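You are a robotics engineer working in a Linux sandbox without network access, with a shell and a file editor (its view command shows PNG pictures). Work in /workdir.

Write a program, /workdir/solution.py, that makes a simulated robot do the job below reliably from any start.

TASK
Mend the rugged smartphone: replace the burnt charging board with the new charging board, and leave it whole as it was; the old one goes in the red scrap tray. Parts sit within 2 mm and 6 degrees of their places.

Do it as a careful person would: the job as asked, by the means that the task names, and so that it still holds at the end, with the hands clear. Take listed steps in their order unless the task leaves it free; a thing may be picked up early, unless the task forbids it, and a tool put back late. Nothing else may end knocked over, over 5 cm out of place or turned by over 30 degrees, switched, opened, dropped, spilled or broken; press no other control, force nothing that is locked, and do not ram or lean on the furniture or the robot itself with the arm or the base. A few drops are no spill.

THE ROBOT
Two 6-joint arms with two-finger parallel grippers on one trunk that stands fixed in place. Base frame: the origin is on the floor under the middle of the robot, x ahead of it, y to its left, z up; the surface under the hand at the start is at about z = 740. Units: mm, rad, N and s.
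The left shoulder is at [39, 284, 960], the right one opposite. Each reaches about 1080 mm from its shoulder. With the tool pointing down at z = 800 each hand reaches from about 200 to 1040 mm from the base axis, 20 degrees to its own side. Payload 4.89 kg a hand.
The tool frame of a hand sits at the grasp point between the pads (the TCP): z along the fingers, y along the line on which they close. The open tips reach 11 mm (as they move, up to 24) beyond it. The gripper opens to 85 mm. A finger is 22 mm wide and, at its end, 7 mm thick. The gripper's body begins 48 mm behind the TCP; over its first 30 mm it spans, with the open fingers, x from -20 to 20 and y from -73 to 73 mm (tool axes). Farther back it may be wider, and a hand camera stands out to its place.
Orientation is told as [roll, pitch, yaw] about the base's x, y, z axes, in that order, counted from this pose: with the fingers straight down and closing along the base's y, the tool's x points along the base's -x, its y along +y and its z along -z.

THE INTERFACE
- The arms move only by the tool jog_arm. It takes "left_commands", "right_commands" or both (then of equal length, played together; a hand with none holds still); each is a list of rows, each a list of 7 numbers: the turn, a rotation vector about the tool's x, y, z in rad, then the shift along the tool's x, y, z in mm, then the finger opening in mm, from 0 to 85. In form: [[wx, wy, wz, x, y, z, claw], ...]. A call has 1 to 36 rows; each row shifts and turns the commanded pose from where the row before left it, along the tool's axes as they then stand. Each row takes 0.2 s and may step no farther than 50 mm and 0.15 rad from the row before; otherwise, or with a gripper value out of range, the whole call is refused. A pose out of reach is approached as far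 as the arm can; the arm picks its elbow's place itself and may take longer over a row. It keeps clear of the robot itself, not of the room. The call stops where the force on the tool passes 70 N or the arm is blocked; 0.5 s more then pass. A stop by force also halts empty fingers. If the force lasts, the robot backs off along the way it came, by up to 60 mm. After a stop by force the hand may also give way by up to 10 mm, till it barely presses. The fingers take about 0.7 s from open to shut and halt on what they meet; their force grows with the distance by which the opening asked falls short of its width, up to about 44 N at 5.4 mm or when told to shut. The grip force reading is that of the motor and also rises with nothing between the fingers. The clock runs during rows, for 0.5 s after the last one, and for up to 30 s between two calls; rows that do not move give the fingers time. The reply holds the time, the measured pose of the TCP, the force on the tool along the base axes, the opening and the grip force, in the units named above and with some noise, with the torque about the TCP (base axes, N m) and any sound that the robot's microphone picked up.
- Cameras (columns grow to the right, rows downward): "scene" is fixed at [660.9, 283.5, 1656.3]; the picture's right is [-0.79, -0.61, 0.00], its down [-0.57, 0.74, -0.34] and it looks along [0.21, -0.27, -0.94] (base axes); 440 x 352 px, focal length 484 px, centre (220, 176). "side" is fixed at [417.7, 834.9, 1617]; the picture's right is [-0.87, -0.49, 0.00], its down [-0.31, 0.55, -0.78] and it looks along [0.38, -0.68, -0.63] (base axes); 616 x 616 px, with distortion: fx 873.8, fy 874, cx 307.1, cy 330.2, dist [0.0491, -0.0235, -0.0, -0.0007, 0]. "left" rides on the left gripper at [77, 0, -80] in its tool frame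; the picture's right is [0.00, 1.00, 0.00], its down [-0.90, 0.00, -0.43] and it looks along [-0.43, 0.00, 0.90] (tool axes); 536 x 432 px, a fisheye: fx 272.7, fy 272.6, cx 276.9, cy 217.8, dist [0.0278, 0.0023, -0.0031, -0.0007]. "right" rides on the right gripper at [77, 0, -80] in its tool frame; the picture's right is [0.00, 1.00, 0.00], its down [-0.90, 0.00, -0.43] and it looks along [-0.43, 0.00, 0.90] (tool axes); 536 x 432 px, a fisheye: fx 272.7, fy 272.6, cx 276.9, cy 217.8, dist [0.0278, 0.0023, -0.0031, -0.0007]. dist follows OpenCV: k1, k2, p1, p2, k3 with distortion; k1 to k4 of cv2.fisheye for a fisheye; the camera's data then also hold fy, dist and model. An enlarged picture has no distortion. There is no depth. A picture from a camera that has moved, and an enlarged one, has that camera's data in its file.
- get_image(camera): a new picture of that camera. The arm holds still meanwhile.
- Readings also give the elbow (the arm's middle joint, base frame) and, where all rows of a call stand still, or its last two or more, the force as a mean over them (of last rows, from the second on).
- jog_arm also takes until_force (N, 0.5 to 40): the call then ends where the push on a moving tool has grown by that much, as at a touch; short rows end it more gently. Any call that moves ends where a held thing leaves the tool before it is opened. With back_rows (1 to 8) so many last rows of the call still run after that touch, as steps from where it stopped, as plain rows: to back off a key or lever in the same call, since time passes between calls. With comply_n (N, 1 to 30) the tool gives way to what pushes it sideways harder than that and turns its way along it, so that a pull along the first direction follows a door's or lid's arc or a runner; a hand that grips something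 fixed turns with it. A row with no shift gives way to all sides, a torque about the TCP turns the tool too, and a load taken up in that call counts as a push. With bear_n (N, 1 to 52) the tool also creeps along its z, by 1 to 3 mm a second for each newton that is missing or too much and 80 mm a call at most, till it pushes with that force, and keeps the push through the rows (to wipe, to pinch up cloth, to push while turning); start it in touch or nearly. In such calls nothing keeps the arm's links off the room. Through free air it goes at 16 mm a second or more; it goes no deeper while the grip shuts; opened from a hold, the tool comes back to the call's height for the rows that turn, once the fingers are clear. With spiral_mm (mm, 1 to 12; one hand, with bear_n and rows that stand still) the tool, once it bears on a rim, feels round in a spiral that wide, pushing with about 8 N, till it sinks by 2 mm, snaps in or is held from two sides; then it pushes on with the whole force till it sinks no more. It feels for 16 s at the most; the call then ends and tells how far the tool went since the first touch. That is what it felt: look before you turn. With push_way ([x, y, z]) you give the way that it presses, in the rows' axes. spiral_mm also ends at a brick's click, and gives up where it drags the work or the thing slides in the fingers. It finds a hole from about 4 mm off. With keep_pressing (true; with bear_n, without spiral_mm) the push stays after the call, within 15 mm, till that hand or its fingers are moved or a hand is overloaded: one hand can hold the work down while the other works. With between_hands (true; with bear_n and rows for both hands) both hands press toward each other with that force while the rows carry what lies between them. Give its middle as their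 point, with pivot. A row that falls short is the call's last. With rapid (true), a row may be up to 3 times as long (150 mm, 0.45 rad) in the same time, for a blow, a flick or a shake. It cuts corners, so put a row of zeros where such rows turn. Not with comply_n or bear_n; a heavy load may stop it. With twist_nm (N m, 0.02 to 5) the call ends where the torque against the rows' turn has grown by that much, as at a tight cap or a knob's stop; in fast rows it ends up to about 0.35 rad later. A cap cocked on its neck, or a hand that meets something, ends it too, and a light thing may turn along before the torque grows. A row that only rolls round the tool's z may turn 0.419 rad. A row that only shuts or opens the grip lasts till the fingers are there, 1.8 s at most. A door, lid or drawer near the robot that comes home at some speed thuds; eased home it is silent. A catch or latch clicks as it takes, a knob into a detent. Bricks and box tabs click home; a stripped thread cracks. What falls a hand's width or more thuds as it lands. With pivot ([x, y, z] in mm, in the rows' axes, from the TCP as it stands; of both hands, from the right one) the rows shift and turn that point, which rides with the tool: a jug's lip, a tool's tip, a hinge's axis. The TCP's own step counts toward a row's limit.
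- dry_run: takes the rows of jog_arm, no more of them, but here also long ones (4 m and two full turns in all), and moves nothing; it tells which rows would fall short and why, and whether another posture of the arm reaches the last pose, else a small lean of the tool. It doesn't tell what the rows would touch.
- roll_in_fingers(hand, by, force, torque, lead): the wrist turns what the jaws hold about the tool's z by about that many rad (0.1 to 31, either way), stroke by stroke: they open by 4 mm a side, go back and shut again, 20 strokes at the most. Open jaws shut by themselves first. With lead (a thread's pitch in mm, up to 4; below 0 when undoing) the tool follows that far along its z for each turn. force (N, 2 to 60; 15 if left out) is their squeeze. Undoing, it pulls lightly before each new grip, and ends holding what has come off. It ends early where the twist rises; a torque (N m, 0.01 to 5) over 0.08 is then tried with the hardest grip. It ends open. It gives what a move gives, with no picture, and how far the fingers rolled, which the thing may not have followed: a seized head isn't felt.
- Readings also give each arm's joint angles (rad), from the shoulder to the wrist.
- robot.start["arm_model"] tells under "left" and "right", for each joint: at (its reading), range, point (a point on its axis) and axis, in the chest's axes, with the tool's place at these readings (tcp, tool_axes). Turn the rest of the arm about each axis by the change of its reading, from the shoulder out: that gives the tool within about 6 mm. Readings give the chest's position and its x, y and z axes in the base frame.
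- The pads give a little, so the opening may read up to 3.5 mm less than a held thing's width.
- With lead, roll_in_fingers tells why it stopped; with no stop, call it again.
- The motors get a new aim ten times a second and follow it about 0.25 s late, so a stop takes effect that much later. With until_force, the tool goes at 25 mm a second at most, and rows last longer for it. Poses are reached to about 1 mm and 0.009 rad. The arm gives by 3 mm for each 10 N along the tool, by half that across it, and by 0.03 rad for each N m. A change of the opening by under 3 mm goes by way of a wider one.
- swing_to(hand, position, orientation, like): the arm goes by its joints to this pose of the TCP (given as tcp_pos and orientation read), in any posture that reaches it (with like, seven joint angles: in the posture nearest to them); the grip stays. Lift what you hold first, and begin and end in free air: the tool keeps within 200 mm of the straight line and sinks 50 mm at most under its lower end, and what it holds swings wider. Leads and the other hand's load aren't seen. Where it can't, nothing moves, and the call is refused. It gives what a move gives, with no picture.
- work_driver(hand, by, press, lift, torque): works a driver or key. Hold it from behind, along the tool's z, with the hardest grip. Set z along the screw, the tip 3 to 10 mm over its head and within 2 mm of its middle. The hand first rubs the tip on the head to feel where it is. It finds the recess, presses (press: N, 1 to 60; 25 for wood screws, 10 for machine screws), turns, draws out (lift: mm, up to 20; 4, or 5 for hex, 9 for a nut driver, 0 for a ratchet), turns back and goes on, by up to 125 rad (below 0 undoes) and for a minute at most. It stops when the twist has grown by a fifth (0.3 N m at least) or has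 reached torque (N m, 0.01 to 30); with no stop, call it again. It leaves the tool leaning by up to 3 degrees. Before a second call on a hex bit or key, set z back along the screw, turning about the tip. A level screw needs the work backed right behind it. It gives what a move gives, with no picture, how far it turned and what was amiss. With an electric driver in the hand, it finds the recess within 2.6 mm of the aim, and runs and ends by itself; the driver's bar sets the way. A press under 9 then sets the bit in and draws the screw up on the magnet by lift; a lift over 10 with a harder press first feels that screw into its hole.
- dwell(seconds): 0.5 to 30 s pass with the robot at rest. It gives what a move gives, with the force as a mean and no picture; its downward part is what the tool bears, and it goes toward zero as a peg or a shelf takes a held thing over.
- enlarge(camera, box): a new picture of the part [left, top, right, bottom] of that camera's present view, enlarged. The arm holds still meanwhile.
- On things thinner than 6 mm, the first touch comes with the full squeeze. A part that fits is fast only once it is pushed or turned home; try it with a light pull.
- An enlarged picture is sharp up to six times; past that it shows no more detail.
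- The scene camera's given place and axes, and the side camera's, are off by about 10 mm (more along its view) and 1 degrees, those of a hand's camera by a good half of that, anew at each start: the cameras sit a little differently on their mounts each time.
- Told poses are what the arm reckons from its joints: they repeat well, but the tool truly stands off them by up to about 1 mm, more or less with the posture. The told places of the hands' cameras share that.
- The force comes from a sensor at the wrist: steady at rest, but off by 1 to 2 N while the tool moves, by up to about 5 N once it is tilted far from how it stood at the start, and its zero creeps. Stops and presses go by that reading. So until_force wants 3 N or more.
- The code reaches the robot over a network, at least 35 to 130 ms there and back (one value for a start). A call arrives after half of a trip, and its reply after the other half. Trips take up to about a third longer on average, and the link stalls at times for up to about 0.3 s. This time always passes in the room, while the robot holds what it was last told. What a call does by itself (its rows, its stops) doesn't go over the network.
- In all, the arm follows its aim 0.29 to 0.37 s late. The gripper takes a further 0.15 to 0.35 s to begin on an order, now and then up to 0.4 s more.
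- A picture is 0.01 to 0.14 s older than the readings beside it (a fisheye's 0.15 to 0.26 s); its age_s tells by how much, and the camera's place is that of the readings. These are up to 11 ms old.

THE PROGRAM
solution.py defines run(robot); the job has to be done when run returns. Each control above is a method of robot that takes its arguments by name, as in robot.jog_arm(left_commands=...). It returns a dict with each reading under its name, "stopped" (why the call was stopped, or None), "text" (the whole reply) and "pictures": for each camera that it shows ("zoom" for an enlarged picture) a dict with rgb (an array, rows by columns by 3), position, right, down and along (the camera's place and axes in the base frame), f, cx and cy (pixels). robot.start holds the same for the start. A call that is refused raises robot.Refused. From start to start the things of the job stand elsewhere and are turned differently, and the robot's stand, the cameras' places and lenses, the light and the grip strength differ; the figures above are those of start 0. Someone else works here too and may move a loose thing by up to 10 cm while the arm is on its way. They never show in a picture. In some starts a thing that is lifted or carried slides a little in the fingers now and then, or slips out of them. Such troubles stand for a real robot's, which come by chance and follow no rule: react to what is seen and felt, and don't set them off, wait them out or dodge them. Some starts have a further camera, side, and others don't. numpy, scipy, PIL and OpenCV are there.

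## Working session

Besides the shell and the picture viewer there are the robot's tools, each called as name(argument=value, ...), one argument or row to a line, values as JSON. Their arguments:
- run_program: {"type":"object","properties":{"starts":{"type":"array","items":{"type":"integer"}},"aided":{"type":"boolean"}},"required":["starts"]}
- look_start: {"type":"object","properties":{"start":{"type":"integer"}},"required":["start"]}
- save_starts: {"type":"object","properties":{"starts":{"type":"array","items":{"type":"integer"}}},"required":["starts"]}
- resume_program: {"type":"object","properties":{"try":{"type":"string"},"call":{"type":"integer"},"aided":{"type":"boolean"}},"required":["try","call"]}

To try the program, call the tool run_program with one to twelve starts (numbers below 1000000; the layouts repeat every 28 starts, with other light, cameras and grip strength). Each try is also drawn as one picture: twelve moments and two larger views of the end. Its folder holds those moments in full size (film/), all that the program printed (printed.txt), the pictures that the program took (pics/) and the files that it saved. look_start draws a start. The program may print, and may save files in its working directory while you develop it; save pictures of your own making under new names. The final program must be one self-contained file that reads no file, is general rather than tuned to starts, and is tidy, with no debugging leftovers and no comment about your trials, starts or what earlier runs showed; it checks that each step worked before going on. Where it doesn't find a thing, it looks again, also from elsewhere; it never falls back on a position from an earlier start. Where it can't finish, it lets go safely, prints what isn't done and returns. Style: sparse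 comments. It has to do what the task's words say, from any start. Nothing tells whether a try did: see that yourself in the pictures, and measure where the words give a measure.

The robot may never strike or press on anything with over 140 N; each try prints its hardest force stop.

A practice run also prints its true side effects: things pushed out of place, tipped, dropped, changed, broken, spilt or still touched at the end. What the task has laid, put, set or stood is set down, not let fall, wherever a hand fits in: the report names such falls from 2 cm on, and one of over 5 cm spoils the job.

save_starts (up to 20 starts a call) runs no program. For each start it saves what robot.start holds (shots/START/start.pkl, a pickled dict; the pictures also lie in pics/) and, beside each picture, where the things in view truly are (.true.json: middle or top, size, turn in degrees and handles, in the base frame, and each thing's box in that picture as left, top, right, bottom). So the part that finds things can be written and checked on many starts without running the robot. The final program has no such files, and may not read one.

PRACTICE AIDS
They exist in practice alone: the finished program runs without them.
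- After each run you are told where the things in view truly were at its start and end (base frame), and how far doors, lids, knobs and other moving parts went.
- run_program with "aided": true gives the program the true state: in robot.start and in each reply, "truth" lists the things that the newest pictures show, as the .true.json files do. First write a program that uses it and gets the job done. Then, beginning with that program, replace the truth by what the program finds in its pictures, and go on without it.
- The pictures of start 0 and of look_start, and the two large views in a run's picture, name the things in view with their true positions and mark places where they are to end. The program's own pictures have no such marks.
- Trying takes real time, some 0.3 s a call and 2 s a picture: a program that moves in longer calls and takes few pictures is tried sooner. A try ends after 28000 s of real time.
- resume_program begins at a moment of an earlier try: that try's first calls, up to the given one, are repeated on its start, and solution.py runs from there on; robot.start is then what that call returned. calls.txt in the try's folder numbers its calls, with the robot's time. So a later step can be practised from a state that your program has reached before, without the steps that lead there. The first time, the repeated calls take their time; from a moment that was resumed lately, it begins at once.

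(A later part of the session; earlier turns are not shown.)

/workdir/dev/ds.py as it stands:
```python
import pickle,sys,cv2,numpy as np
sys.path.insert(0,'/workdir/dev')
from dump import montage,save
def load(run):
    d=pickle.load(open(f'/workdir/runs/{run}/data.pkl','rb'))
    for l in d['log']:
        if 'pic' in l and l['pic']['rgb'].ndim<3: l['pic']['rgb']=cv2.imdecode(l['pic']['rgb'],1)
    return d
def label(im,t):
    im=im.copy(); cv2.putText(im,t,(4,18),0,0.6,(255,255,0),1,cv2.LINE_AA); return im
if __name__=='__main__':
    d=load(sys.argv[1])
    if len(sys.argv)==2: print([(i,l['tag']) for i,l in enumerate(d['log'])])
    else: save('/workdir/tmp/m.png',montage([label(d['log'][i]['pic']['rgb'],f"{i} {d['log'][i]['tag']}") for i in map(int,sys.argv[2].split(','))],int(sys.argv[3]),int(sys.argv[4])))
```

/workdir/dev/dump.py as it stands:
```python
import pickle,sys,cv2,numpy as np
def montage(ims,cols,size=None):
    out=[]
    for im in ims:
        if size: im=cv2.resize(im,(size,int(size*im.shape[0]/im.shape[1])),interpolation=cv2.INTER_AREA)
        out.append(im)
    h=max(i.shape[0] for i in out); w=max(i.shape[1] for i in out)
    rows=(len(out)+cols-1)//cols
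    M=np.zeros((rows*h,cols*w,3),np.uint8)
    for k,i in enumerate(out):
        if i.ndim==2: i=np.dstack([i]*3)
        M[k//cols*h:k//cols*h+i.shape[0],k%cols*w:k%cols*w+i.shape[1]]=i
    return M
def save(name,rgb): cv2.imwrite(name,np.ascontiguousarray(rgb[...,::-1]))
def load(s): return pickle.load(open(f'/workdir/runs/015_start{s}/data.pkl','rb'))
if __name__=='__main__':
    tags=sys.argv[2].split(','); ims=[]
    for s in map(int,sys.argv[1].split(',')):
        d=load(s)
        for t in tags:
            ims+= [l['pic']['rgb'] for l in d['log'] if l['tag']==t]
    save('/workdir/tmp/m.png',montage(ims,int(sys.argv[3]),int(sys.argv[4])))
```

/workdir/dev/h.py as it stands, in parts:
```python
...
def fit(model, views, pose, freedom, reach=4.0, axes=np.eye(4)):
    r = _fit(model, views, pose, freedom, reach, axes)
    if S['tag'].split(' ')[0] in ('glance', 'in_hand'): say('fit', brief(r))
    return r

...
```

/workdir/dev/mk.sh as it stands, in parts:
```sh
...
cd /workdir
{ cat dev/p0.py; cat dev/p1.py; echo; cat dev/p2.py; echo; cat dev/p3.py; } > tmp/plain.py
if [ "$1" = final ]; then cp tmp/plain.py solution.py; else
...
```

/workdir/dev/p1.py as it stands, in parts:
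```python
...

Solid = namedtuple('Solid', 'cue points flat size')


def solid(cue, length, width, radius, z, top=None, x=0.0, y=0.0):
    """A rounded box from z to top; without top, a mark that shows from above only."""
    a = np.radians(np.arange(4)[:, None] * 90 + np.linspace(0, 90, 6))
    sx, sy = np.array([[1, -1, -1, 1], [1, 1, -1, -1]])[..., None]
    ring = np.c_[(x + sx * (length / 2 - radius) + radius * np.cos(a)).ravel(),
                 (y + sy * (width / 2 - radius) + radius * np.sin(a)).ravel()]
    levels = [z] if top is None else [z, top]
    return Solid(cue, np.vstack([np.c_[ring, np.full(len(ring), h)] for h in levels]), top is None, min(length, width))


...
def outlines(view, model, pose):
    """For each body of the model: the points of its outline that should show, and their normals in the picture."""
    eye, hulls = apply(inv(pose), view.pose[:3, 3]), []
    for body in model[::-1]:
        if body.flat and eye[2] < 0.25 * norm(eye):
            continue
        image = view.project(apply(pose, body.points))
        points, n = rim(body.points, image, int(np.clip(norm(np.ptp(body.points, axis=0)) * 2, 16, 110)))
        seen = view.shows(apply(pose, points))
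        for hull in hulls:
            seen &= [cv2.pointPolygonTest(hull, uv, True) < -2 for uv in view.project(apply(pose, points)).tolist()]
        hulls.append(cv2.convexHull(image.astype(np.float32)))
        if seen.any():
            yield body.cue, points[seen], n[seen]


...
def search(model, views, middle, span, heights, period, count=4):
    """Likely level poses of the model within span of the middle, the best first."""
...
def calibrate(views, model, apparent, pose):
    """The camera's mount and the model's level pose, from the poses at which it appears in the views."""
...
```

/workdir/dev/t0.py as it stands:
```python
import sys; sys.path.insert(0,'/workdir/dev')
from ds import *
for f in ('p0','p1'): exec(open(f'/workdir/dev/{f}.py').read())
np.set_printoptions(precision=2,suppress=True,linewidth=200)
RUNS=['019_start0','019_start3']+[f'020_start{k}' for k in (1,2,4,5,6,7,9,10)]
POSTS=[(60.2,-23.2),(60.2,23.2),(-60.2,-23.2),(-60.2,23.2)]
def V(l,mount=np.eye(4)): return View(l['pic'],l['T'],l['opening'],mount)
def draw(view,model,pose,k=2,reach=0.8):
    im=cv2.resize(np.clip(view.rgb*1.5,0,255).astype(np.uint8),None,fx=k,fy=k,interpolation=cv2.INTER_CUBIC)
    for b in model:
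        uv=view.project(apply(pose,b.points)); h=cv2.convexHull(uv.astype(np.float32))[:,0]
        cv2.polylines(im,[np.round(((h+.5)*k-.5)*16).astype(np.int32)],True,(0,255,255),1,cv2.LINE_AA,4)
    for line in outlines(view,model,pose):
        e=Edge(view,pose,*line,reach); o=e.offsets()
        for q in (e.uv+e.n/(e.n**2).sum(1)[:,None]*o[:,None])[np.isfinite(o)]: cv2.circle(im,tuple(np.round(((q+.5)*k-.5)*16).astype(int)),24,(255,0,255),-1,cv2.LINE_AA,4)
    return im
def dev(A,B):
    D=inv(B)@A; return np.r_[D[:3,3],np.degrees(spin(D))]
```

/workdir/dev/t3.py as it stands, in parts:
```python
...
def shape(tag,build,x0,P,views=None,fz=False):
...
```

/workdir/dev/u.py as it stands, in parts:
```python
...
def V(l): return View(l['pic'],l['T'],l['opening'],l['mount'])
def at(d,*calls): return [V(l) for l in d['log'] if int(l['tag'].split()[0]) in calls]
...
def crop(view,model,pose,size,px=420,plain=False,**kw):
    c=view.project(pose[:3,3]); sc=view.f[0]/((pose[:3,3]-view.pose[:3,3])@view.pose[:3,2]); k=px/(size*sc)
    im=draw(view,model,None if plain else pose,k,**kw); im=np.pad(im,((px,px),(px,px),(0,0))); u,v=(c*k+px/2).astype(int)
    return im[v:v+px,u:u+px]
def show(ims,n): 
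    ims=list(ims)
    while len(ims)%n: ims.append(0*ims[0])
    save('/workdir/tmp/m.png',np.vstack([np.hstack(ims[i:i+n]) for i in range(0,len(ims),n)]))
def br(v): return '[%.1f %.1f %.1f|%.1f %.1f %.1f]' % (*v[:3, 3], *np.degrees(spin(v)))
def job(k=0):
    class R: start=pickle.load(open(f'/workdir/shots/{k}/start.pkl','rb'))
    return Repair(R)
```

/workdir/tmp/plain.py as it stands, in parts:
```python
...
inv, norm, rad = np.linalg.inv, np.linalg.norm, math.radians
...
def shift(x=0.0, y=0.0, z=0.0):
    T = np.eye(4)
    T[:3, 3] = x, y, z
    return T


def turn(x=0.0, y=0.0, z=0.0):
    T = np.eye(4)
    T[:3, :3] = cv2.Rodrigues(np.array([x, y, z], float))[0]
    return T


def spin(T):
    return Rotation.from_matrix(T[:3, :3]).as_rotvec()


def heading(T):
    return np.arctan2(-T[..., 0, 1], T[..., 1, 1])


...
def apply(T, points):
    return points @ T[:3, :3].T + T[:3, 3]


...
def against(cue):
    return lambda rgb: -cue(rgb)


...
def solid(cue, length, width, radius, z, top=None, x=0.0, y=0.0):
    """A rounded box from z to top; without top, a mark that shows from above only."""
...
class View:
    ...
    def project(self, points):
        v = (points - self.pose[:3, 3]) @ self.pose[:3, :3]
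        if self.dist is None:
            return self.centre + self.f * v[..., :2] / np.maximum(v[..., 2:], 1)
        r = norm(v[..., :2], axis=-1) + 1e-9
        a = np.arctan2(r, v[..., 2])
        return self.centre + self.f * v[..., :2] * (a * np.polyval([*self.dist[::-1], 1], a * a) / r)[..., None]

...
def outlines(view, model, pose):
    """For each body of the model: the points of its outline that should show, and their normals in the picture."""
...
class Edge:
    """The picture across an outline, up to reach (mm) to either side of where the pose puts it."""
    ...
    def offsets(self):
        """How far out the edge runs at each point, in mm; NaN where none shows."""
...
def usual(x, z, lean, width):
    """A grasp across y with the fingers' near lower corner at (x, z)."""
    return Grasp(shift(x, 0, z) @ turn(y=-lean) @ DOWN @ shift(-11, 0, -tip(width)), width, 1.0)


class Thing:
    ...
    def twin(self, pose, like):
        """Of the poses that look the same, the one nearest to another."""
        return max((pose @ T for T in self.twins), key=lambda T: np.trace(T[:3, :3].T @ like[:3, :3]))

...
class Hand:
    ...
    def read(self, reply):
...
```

View /workdir/tmp/m.png

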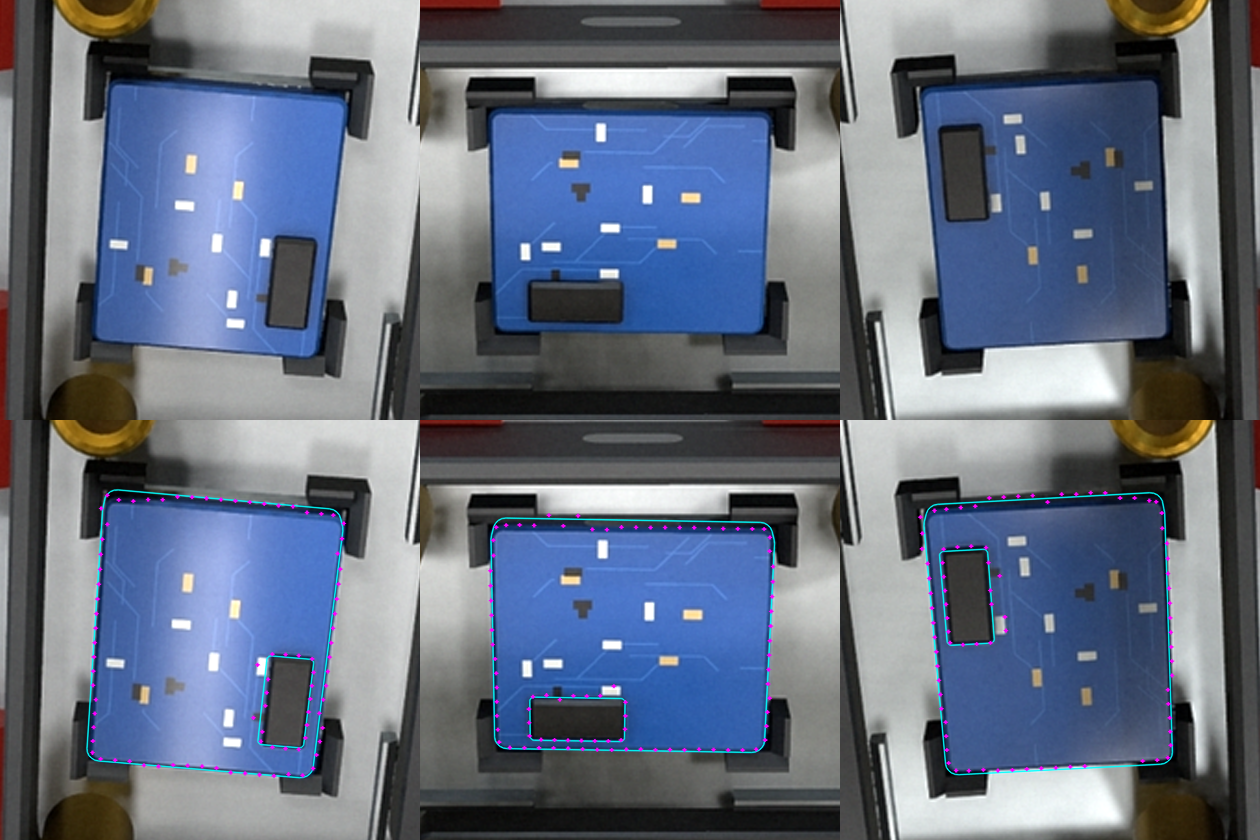

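```bash
cd /workdir; cat > tmp/x.py <<'EOF'
exec(open('/workdir/dev/u.py').read())
from scipy.optimize import minimize
d=load('023_start0'); j=job()
sets=[(at(d,26,28,30),shift(735.6,-24.9,750.8)@turn(z=rad(35))),(at(d,213,215,217,219),shift(737.5,99.4,760.1)@turn(z=-0.012)),(at(d,242,244,246,248),shift(737.5,99.7,760.1)@turn(z=-0.012)),(at(d,263),shift(695.6,202.6,740.1))]
print([len(s[0]) for s in sets])
def model(p): return [solid(blue,p[0],p[1],1.2,p[2],p[3]),solid(against(blue),p[4],p[5],0.4,p[6],p[7],p[8],p[9])]
p=np.array([21.9,25.9,2,3.3,4.2,9,3.4,4.8,7.5,-5])
for it in range(4):
    obs=[];poses=[]
    for k,(vs,P) in enumerate(sets):
        f=fit(model(p),vs,P,(2,2,.01,.0001,.0001,.15),2); poses.append(f.pose); print(br(f.pose),round(f.share,2),round(f.score),end='; ')
        for v in vs:
            for b,body in enumerate(model(p)):
                for line in outlines(v,[body],f.pose):
                    e=Edge(v,f.pose,*line,1.0); o=e.offsets(); ok=np.isfinite(o)
                    obs.append((k,v,b,(e.uv+e.n/(e.n**2).sum(1)[:,None]*o[:,None])[ok],norm(e.n[0])))
    def res(x):
        m=model(x[:10]); r=[]
        for k,v,b,uv,s in obs:
            P=shift(*x[10+3*k:12+3*k])@poses[k]@turn(z=x[12+3*k])
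            im=v.project(apply(P,m[b].points)); h=im[cv2.convexHull(im.astype(np.float32),returnPoints=False)[:,0]]
            e=np.roll(h,-1,0)-h; n=e@[[0,-1],[1,0]]; n/=norm(n,axis=1)[:,None]; n*=np.sign(((h-h.mean(0))*n).sum(1))[:,None]
            r.append((((uv[:,None]-h)*n).sum(2)).max(1)*s)
        return np.concatenate(r+[(x[:10]-p)*0.1])
    s=least_squares(res,np.r_[p,np.zeros(3*len(sets))],loss='cauchy',f_scale=0.15,diff_step=None); p=s.x[:10]; print('\n',p,np.median(abs(s.fun)))
for vs,P in sets:
    f=fit(model(p),vs,P,(2,2,2,.15,.15,.15),3); print(br(f.pose),f.share,f.score)
show([crop(v,model(p),poses[0],40,gain=2) for v in sets[0][0]]+[crop(v,model(p),poses[1],40,gain=2) for v in sets[1][0][1:]],3)
EOF
python3 tmp/x.py
```

```text
[3, 4, 4, 1]
[735.1 -25.0 750.8|-0.0 -0.0 34.4] 0.77 62; [737.8 99.3 760.1|0.0 0.0 -1.1] 0.81 79; [737.7 99.7 760.1|0.0 0.0 -1.0] 0.75 78; [695.4 202.6 740.1|-0.0 -0.0 -0.1] 0.72 16; 
 [21.95 25.91  2.45  2.47  4.21  9.14  3.13  3.79  7.4  -5.08] 0.11308720696280077
[735.4 -24.9 750.8|-0.0 -0.0 34.4] 0.73 60; [738.0 99.3 760.1|0.0 0.0 -0.8] 0.89 124; [737.9 99.7 760.1|-0.0 0.0 -0.7] 0.87 127; [696.2 202.6 740.1|-0.0 0.0 -0.1] 0.8 34; 
 [21.95 25.94  2.44  2.44  4.16  9.1   3.04  3.77  7.41 -5.09] 0.14255210073235713
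[735.4 -24.8 750.8|-0.0 -0.0 34.4] 0.75 60; [738.0 99.3 760.1|-0.0 0.0 -0.9] 0.89 121; [737.9 99.7 760.1|-0.0 0.0 -0.7] 0.86 126; [696.2 202.6 740.1|-0.0 0.0 -0.1] 0.8 34; 
 [21.95 25.93  2.45  2.46  4.13  9.1   3.01  3.79  7.42 -5.08] 0.1297285751383078
[735.4 -24.8 750.8|-0.0 -0.0 34.4] 0.75 60; [738.0 99.3 760.1|-0.0 0.0 -0.9] 0.89 122; [737.9 99.7 760.1|-0.0 0.0 -0.7] 0.86 127; [696.2 202.6 740.1|-0.0 0.0 -0.1] 0.8 34; 
 [21.95 25.95  2.43  2.44  4.12  9.1   3.01  3.8   7.41 -5.08] 0.13375242232513815
[735.4 -24.9 750.8|0.8 -4.4 34.4] 0.7777777777777778 75.79463352830092
[738.0 99.2 760.1|-0.1 0.4 -0.8] 0.8908045977011494 127.24852630019772
[737.8 99.7 760.3|-0.4 0.8 -0.7] 0.896551724137931 134.35112392971254
[696.1 202.6 739.3|-0.5 -8.2 0.3] 0.8045977011494253 31.684349305343925
```

View /workdir/tmp/m.png

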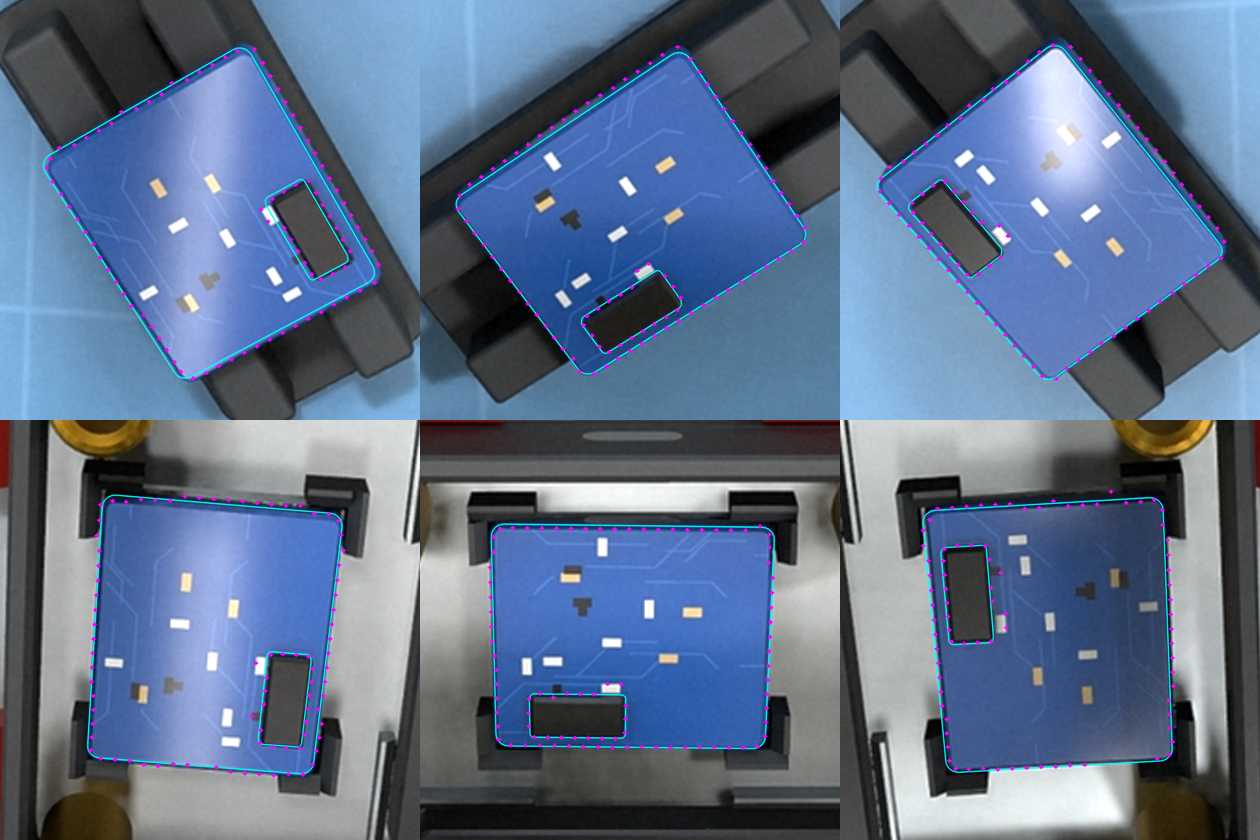

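```bash
cd /workdir; cat > tmp/x.py <<'EOF'
exec(open('/workdir/dev/u.py').read())
d=load('023_start0'); j=job()
sets=[(at(d,26,28,30),shift(735.6,-24.9,750.8)@turn(z=rad(35))),(at(d,213,215,217,219),shift(737.5,99.4,760.1)@turn(z=-0.012)),(at(d,242,244,246,248),shift(737.5,99.7,760.1)@turn(z=-0.012)),(at(d,263),shift(695.6,202.6,740.1))]
_out=outlines
def outlines(view,model,pose):
    for cue,p,n in _out(view,model,pose):
        k=p[:,2]>(1.5 if cue is blue else -9)
        if k.any(): yield cue,p[k],n[k]
for zt in (2.4,2.8,3.2):
  for zc in (3.4,3.8,4.2,4.6):
    m=[solid(blue,21.95,25.95,1.2,0.4,zt),solid(against(blue),4.15,9.05,0.4,zt+.3,zc,7.45,-5.05)]
    print(zt,zc,end=' ')
    for vs,P in sets[:3]:
        f=fit(m,vs,P,(2,2,2,.15,.15,.15),3); print(br(f.pose),round(f.share,2),round(f.score),end=' ')
    print()
EOF
python3 tmp/x.py
```

```text
2.4 3.4 [735.4 -24.8 750.9|-1.5 0.8 34.3] 0.89 65 [738.0 99.2 760.3|-0.5 -0.3 -0.8] 0.93 113 [737.9 99.7 760.1|-0.3 -1.0 -0.6] 0.91 116 
2.4 3.8 [735.4 -24.8 750.9|-0.9 0.9 34.4] 0.89 64 [737.9 99.2 760.2|-0.3 -0.6 -0.8] 0.93 115 [737.9 99.7 760.0|0.2 -1.4 -0.5] 0.92 120 
2.4 4.2 [735.5 -24.9 750.8|-0.5 1.2 34.5] 0.92 60 [738.0 99.2 760.1|0.0 -1.0 -0.7] 0.92 106 [737.8 99.7 759.9|0.4 -1.5 -0.5] 0.91 112 
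2.4 4.6 [735.5 -24.8 750.8|-0.8 1.9 34.5] 0.84 56 [738.0 99.2 760.1|-0.1 -1.2 -0.6] 0.89 99 [737.8 99.7 759.9|0.4 -2.1 -0.4] 0.88 104 
2.8 3.4 [735.5 -24.9 750.6|-1.4 1.1 34.4] 0.87 63 [738.0 99.2 759.8|-0.9 -0.6 -0.8] 0.93 110 [737.9 99.7 759.7|-0.5 -1.2 -0.6] 0.91 112 
2.8 3.8 [735.5 -24.9 750.5|-1.3 0.9 34.4] 0.88 65 [738.0 99.2 759.9|-0.5 -0.1 -0.9] 0.94 115 [737.9 99.7 759.7|-0.1 -1.1 -0.5] 0.92 118 
2.8 4.2 [735.5 -24.9 750.4|-0.7 1.1 34.4] 0.89 64 [738.0 99.2 759.8|-0.3 -0.5 -0.9] 0.94 116 [737.9 99.7 759.6|0.2 -1.4 -0.5] 0.92 121 
2.8 4.6 [735.5 -24.8 750.4|-0.5 1.4 34.5] 0.89 58 [738.0 99.2 759.7|0.1 -0.9 -0.7] 0.93 107 [737.9 99.7 759.5|0.5 -1.5 -0.4] 0.91 113 
3.2 3.4 [735.5 -24.9 750.2|-1.4 1.0 34.5] 0.86 62 [738.0 99.2 759.5|-0.9 -0.7 -0.7] 0.91 102 [737.9 99.7 759.3|-0.4 -1.4 -0.5] 0.89 104 
3.2 3.8 [735.5 -24.9 750.2|-1.4 1.2 34.4] 0.87 64 [738.0 99.2 759.5|-0.9 -0.3 -0.9] 0.92 107 [737.9 99.7 759.3|-0.4 -1.4 -0.5] 0.92 112 
3.2 4.2 [735.5 -24.9 750.1|-1.3 1.3 34.4] 0.87 64 [738.0 99.2 759.5|-0.4 -0.1 -0.9] 0.93 113 [737.9 99.7 759.3|-0.1 -1.3 -0.5] 0.92 117 
3.2 4.6 [735.4 -24.9 750.0|-0.8 1.2 34.5] 0.88 63 [738.0 99.2 759.4|-0.4 -0.5 -0.9] 0.94 116 [737.9 99.7 759.2|0.2 -1.6 -0.4] 0.92 120 
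```

```bash
cd /workdir; cat dev/t1.py; python3 dev/ds.py 022_start7; grep -n "burnt\|loudsp" runs/023_start0/notes.txt | grep "glance\|in_hand\|identify" | cut -c1-150
```

```text
from t0 import *
import time
PHONE=[solid(orange,14.8,14.8,5,32.1,40.9,x,y) for x,y in POSTS]
cal={}
for r in RUNS:
    d=load(r); L=d['log']; t=time.time()
    c=search(PHONE,[V(L[0])],(780,80),(260,300),[740],math.pi); t1=time.time()-t
    P=c[0][0]
    if abs(heading(P))>1.6: P=P@turn(z=math.pi)
    views=[V(l) for l in L[1:5]]; poses=[]; sh=[]
    for v in views:
        q=search(PHONE,[v],P[:2,3],25,[732,740,748],math.pi)[0][0]
        if abs(heading(q))>1.6: q=q@turn(z=math.pi)
        q,s=fit(PHONE,[v],q,(5,5,10,.02,.02,.05),6); poses.append(q); sh.append(s)
    poses[0]=shift(*poses[0][:2,3],740)@turn(z=heading(poses[0])) if 0 else poses[0]
    p0=poses[0]
    # level start pose
    import copy
    def cal2(views,poses):
        sights=[]
        for view,pose in zip(views,poses):
            for body in PHONE:
                own,share=fit([body],[view],pose,(2,2,0,0,0,0),2)
                if share>.5: ce=body.points.mean(0); sights.append((view,ce,view.project(apply(own,ce))))
        def un(x): return shift(*x[:3])@turn(*x[3:6]),shift(*x[6:8])@P@turn(z=x[8])
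        def ms(x):
            m,p=un(x)
            for v in views: v.pose=v.told@m
            return np.r_[np.ravel([v.project(apply(p,c))-uv for v,c,uv in sights]),x[:3]/30,x[3:6]/.05]
        res=least_squares(ms,np.zeros(9),x_scale=[1,1,1,.01,.01,.01,1,1,.01])
        return *un(res.x),np.sqrt(np.mean(ms(res.x)**2)),len(sights)
    m,p,rms,n=cal2(views,poses); m2,p2,rms2,n2=cal2(views,[p]*4)
    print(r,[round(float(s),2) for _,s in c],'%.1fs'%t1,np.round(sh,2),'mount',dev(m2,np.eye(4)),'ph',p2[:2,3]-[d['X'],d['Y']],'%.2f rms %.2f %.2f n %d'%(math.degrees(heading(p2)),rms,rms2,n2),'touch',L[5]['T'][2,3],'%.1fs'%(time.time()-t))
    cal[r]=(m2,p2)
pickle.dump(cal,open('/workdir/tmp/cal.pkl','wb'))
[(0, 'high'), (1, 'cable'), (2, 'cable'), (3, 'cable'), (4, 'cable'), (5, 'cable'), (6, 'cable'), (7, 'speaker'), (8, 'speaker'), (9, 'speaker'), (10, 'speaker'), (11, 'speaker'), (12, 'speaker'), (13, 'cover'), (14, 'cover'), (15, 'cover'), (16, 'cover'), (17, 'burnt'), (18, 'burnt'), (19, 'burnt'), (20, 'burnt'), (21, 'burnt'), (22, 'burnt'), (23, 'inside'), (24, 'inside'), (25, 'inside'), (26, 'inside'), (27, 'inside'), (28, 'inside'), (29, 'new'), (30, 'new'), (31, 'new'), (32, 'new'), (33, 'new'), (34, 'new'), (35, 'look corner guard'), (36, 'lifted corner guard'), (37, 'dropped'), (38, 'guard'), (39, 'guard'), (40, 'guard'), (41, 'guard'), (42, 'guard'), (43, 'guard')]
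125: 153  270.9    < glance loudspeaker True [733.1 99.5 764.1|0 0 -1] err [-0.9, -0.5, 0.6] true [734.0, 100.0, 766.0] yaw 0.0 tilt 0 (mine -1 0) 
133: 160  283.3      < in_hand loudspeaker G([10.2 0.1 25.6|0 -1 -0] w26 1.00) moved [0.3 -0.2 -0.6|-0 1 0] err [0.3, 0.1, -1.0] true [749.0, 200.0, 7
137: 167  293.9    < glance loudspeaker True [749.5 199.2 740.1|-0 0 0] err [0.5, -0.8, -0.4] true [749.0, 200.0, 743.0] yaw 0.0 tilt 0 (mine 0 0) 
141: 169  297.0    < glance burnt charging board True [737.6 99.4 760.1|0 -0 -1] err [-0.4, -0.6, 0.6] true [738.0, 100.0, 762.0] yaw 0.0 tilt 0 (mine
150: 179  313.7      < in_hand burnt charging board G([-0.1 0.3 28.5|-0 -17 -0] w26 1.00) moved [2.2 -0.3 -1.9|-0 -1 0] !!err [2.2, -0.4, -1.1] true [
154: 187  326.1    < glance burnt charging board False [909.2 -70.8 744.2|-0 -6 -0] !!err [2.0, -0.8, 0.7] true [907.0, -70.0, 746.0] yaw 0.0 tilt 0 (
156: 193  340.1      < identify burnt charging board F([906.5 -70.3 743.7|0 -0 -0] sh0.93 sc136)  err [-0.5, -0.4, 0.2] true [907.0, -70.0, 746.0] yaw
338: 457  902.2    < glance loudspeaker True [749.4 199.1 740.1|-0 0 0] err [0.4, -0.9, -0.4] true [749.0, 200.0, 743.0] yaw 0.0 tilt 0 (mine 0 0) 
345: 467  918.5      < in_hand loudspeaker G([10.1 -0.1 25.8|-0 -1 0] w26 1.00) moved [0.1 0.1 -0.7|0 1 -0] err [-0.2, -0.4, -0.5] true [733.0, 100.0,
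349: 478  934.3    < glance loudspeaker True [733.4 99.6 764.1|0 0 -1] err [-0.6, -0.4, 0.6] true [734.0, 100.0, 766.0] yaw -1.0 tilt 0 (mine -1 0) 
```

```bash
cd /workdir; python3 - <<'EOF'
import re
s=open('dev/p1.py').read()
s=s.replace("Solid = namedtuple('Solid', 'cue points flat size')","Solid = namedtuple('Solid', 'cue points flat size shaded')")
s=s.replace('''def solid(cue, length, width, radius, z, top=None, x=0.0, y=0.0):
    """A rounded box from z to top; without top, a mark that shows from above only."""''','''def solid(cue, length, width, radius, z, top=None, x=0.0, y=0.0, shaded=False):
    """A rounded box from z to top; without top, a mark that shows from above only. A shaded one has no clear foot."""''')
s=s.replace('''    return Solid(cue, np.vstack([np.c_[ring, np.full(len(ring), h)] for h in levels]), top is None, min(length, width))''','''    points = np.vstack([np.c_[ring, np.full(len(ring), h)] for h in levels])
    return Solid(cue, points, top is None, min(length, width), shaded)''')
s=s.replace('''        for hull in hulls:
            seen &=''','''        if body.shaded and abs(eye[2]) > 0.4 * norm(eye):
            seen &= (points[:, 2] - body.points[:, 2].mean()) * eye[2] > 0
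        for hull in hulls:
            seen &=''')
open('dev/p1.py','w').write(s)
EOF
cat > dev/t8.py <<'EOF'
exec(open('/workdir/dev/u.py').read())
RUNS=['019_start0','019_start3']+[f'020_start{k}' for k in (1,2,4,5,6,7,9,10)]
j=job(); out={}
for r in RUNS:
    d=load(r); L=d['log']
    for l in L: l['mount']=np.eye(4)
    P=shift(d['X'],d['Y'],740); views=[V(l) for l in L[1:5]]
    app=[fit(j.phone.model,[v],j.phone.twin(search(j.phone.model,[v],P[:2,3],25,[732,740,748],math.pi)[0][0],P),(5,5,10,.02,.02,.05),6).pose for v in views]
    m,p,e=calibrate(views,j.phone.model,app,P); m,p,e=calibrate(views,j.phone.model,[p]*4,p); print(r,br(m),br(p),e)
    out[r]=(m,p)
pickle.dump(out,open('/workdir/tmp/cal.pkl','wb'))
EOF
python3 dev/t8.py
cat > tmp/x.py <<'EOF'
exec(open('/workdir/dev/u.py').read())
cal=pickle.load(open('/workdir/tmp/cal.pkl','rb')); j=job()
def spk(sh): return [solid(dark,12,26,1.4,0.3,4.9,shaded=sh),solid(light,7.2,15.2,2.3,5.2)]
def bur(sh,zt=2.5): return [solid(dark,21.95,25.95,1.2,0.4,zt,shaded=sh),solid(green,4.5,4.5,2.25,zt+.2,None,-.4,-9.55),solid(green,4.2,4.2,2.1,zt+.2,None,6.6,9.55)]
def new(sh): return [solid(blue,21.95,25.95,1.2,0.4,2.5,shaded=sh),solid(against(blue),4.15,9.05,0.4,2.8,4.0,7.45,-5.05)]
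D={r:load(r) for r in cal}
def stat(tag,rows):
    rows=np.array(rows); print(tag,len(rows),'mean',rows.mean(0),'sd',rows.std(0),'minshare %.2f'%rows[:,-2].min())
for name,seat,models,G in (('loudspeaker',(-53.5,0,24),[j.speaker.model,spk(True)],usual(-.7,1,0,26).pose),('burnt charging board',(-49,0,20),[j.burnt.model,bur(False),bur(True)],usual(-2,-.2,.3,26).pose),('charging board',(-49,0,20),[j.board.model,new(False),new(True)],usual(-2,-.2,.3,26).pose)):
  for k,m in enumerate(models):
    A,B=[],[]
    for r,(mount,ph) in cal.items():
        for l in D[r]['log']:
            if 'pic' not in l: continue
            l['mount']=mount
            if l['tag'] in ('look '+name,'after '+name) and norm(l['T'][:2,3]-(ph@shift(*seat))[:2,3])<30:
                f=fit(m,[V(l)],ph@shift(*seat),(1.5,1.5,.15,.003,.003,.05),4); e=inv(ph)@f.pose; A.append([*e[:3,3],math.degrees(heading(e)),f.share,f.score])
            if l['tag'] in ('lifted '+name,'over '+name):
                P=l['T']@inv(G); lv=turn(z=heading(l['T']))
                f=fit(m,[V(l)],P,(2,.5,4,.005,.2,.01),8,lv); e=inv(P)@f.pose; B.append([*e[:3,3],math.degrees(spin(e)[1]),f.share,f.score])
    stat(f'{name} {k} seat',A); stat(f'{name} {k} hand',B)
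EOF
python3 tmp/x.py
```

```text
019_start0 [-1.6 0.8 -4.5|-0.2 -0.2 -0.2] [787.0 99.2 740.0|0.0 0.0 -0.1] 0.24549719021618982
019_start3 [0.4 2.9 -6.1|0.0 0.1 0.1] [837.2 49.6 740.0|0.0 0.0 -0.0] 0.2598412036928603
020_start1 [6.2 1.5 0.7|-0.3 -0.5 0.5] [836.6 99.4 740.0|0.0 0.0 -0.1] 0.35498371010058705
020_start2 [-6.3 -0.2 -0.8|0.1 0.6 -0.5] [837.0 150.1 740.0|0.0 0.0 0.1] 0.33136748198637966
020_start4 [-0.7 -3.1 8.4|0.1 -0.4 0.5] [786.9 50.2 740.0|0.0 0.0 0.1] 0.2706453590109605
020_start5 [-1.6 -2.4 -2.1|0.2 -0.2 -0.1] [837.2 99.6 740.0|0.0 0.0 -0.1] 0.2520916735126407
020_start6 [-0.4 -0.1 0.1|0.6 0.4 -0.1] [836.4 49.0 740.0|0.0 0.0 0.0] 0.20690626896521153
020_start7 [1.4 -2.1 -8.6|-0.1 0.0 0.3] [787.3 150.1 740.0|0.0 0.0 -0.1] 0.15073515507064805
020_start9 [-1.9 8.7 0.9|-0.2 0.1 0.2] [887.1 199.6 740.0|0.0 0.0 -0.1] 0.23118973847841562
020_start10 [-1.0 0.1 1.4|0.5 -0.3 -0.2] [836.7 99.6 740.0|0.0 0.0 -0.0] 0.3036170039696785
loudspeaker 0 seat 15 mean [-53.82  -0.06  24.01  -0.04   0.86  41.73] sd [0.12 0.12 0.01 0.19 0.08 9.54] minshare 0.77
loudspeaker 0 hand 30 mean [ 0.11 -0.11 -1.13  0.7   0.9  45.15] sd [0.54 0.29 0.47 0.3  0.08 7.18] minshare 0.74
loudspeaker 1 seat 15 mean [-53.76  -0.06  23.99  -0.11   0.85  33.03] sd [0.1  0.13 0.01 0.17 0.1  7.51] minshare 0.74
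loudspeaker 1 hand 30 mean [ 0.06 -0.11 -1.07  0.68  0.93 36.08] sd [0.58 0.29 0.44 0.34 0.05 2.53] minshare 0.84
burnt charging board 0 seat 9 mean [-49.39   0.02  20.    -0.27   0.74  28.36] sd [0.16 0.18 0.03 0.27 0.03 4.15] minshare 0.69
burnt charging board 0 hand 15 mean [ 1.   -0.   -1.4  -2.92  0.8  28.61] sd [ 0.93  0.27  0.73  3.22  0.13 10.35] minshare 0.50
burnt charging board 1 seat 9 mean [-49.04   0.05  20.06  -0.72   0.74  27.27] sd [0.16 0.19 0.01 0.15 0.03 5.48] minshare 0.68
burnt charging board 1 hand 15 mean [ 0.84 -0.01 -0.74 -4.15  0.78 32.  ] sd [ 0.8   0.29  0.7   2.9   0.13 13.6 ] minshare 0.55
burnt charging board 2 seat 9 mean [-48.96   0.04  20.04  -0.6    0.79  26.41] sd [0.16 0.19 0.01 0.16 0.02 1.11] minshare 0.78
burnt charging board 2 hand 15 mean [ 1.16  0.02 -0.82 -2.55  0.87 31.8 ] sd [0.8  0.28 0.73 0.39 0.09 5.67] minshare 0.62
charging board 0 seat 6 mean [-49.49   0.09  19.95  -0.02   0.64  18.81] sd [0.14 0.14 0.02 0.31 0.04 3.43] minshare 0.58
charging board 0 hand 12 mean [ 0.92 -0.13 -1.11  0.4   0.68 15.59] sd [0.86 0.26 0.66 1.04 0.06 3.08] minshare 0.58
charging board 1 seat 6 mean [-48.69   0.08  20.     0.13   0.69  21.88] sd [0.65 0.13 0.01 0.53 0.06 7.06] minshare 0.58
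charging board 1 hand 12 mean [ 1.06 -0.08 -0.54 -0.72  0.66 16.21] sd [0.67 0.26 0.63 2.39 0.06 4.98] minshare 0.54
charging board 2 seat 6 mean [-48.93   0.07  20.     0.36   0.86  27.27] sd [0.14 0.13 0.02 0.31 0.04 2.39] minshare 0.83
charging board 2 hand 12 mean [ 1.69 -0.08 -0.94  0.32  0.7  11.09] sd [0.52 0.26 0.61 1.72 0.06 3.32] minshare 0.59
```

```bash
cd /workdir; grep -h "SLID\|LOST" runs/019*/notes.txt runs/020*/notes.txt runs/021*/notes.txt runs/022*/notes.txt | sed 's/{.*centre/ centre/; s/.size.*yaw/ yaw/' | cut -c1-220
```

```text
!! SLID overburnt charging board 259.1 [952.2, -68.9, 784.1] [0.1, 0.5, 1.0] 26.0   [-0.1  0.6 -1.8]  centre': [956.0, -69.0, 760.0],  yaw': -105.0, 'tilt': 12, 'foot_top_z': [756.0, 765.0]}
!! LOST 383.3 [825.5, 171.1, 815.1] [-0.7, 0.4, -0.2] 0.0 the held thing left the tool 
!! SLID overburnt charging board 249.3 [952.9, -66.8, 783.9] [0.9, 1.7, 0.9] 26.0   [-0.6  0.4 -2.1]  centre': [956.0, -68.0, 760.0],  yaw': -105.0, 'tilt': 12, 'foot_top_z': [756.0, 765.0]}
!! SLID overburnt charging board 231.4 [955.5, -17.9, 782.7] [-0.8, 0.3, -0.2] 25.9   [ 0.4  0.8 -1.2]  centre': [957.0, -18.0, 760.0],  yaw': -105.0, 'tilt': 6, 'foot_top_z': [756.0, 764.0]}
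!! SLID liftedback cover 363.1 [797.1, 394.8, 815.3] [-0.5, -0.1, -1.2] 35.9   [ 0.   0.1 -3.8]  centre': [797.0, 395.0, 790.0],  yaw': -90.0, 'tilt': 1, 'foot_top_z': [784.0, 796.0]}
!! SLID overback cover 367.7 [838.0, 150.2, 809.2] [0.0, -0.1, -0.5] 35.9   [ 0.1 -0.3 -3.7]  centre': [838.0, 150.0, 784.0],  yaw': -90.0, 'tilt': 1, 'foot_top_z': [778.0, 790.0]}
!! SLID liftedlink cable 166.4 [830.0, 94.9, 816.0] [-0.7, -0.3, -0.5] 10.0  ['pop'] [0.3 0.1 0. ]  centre': [830.0, 95.0, 793.0],  yaw': -90.0, 'tilt': 2, 'foot_top_z': [791.0, 795.0]}
!! SLID overlink cable 169.7 [830.8, 199.5, 777.1] [-0.6, 0.3, 0.8] 10.0   [ 0.5 -0.5 -0.1]  centre': [831.0, 199.0, 754.0],  yaw': -90.0, 'tilt': 2, 'foot_top_z': [752.0, 757.0]}
!! SLID overburnt charging board 219.3 [952.8, -67.3, 784.0] [0.3, -0.8, 0.5] 26.0   [ 0.1  0.7 -1.8]  centre': [957.0, -68.0, 760.0],  yaw': -105.0, 'tilt': 12, 'foot_top_z': [756.0, 765.0]}
!! LOST 320.2 [821.6, 191.7, 816.3] [-0.8, 0.4, -0.7] 0.0 the held thing left the tool 
!! LOST 258.1 [670.4, -71.8, 781.3] [0.7, -0.6, -1.2] 0.0 the held thing left the tool 
!! SLID overback cover 157.9 [747.6, 395.3, 788.8] [1.0, -0.2, -0.3] 36.0   [ 0.4 -0.3 -2. ]  centre': [748.0, 395.0, 765.0],  yaw': -90.0, 'tilt': 1, 'foot_top_z': [760.0, 771.0]}
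!! LOST 229.2 [839.5, 200.4, 816.0] [-0.6, -0.6, 0.1] 0.0 the held thing left the tool grep: runs/019*/notes.txt: No such file or directory
grep: runs/021*/notes.txt: No such file or directory
```

```bash
cd /workdir; python3 - <<'EOF'
import cv2,numpy as np,glob
ims=[]
for k in (0,1,3,9,13,20):
    f=f'shots/{k}/pics/000_side.png'
    import os
    if not os.path.exists(f): f=f'shots/{k}/pics/000_scene.png'
    im=cv2.imread(f); im=cv2.resize(im,(480,int(480*im.shape[0]/im.shape[1]))); im=np.pad(im,((0,480-im.shape[0]),(0,0),(0,0))); cv2.putText(im,str(k),(5,20),0,.7,(0,255,255),2); ims.append(im)
cv2.imwrite('tmp/m.png',np.vstack([np.hstack(ims[:3]),np.hstack(ims[3:])]))
EOF
cat shots/*/pics/*.true.json | grep -o '"name": "[^"]*"' | sort | uniq -c | sort -rn | head -60
```

```text
    448 "name": "corner guard"
    112 "name": "rugged phone frame"
    112 "name": "red scrap tray"
    112 "name": "charging board"
    112 "name": "camera module"
    112 "name": "back cover"
    108 "name": "spares rest"
    108 "name": "cover rest"
     92 "name": "pin block"
     72 "name": "yellow lead"
     48 "name": "yellow small plug"
     36 "name": "scrap tray"
     28 "name": "yellow wide plug"
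     28 "name": "loan phone"
      4 "name": "purple shorts"
      4 "name": "green small plug"
```

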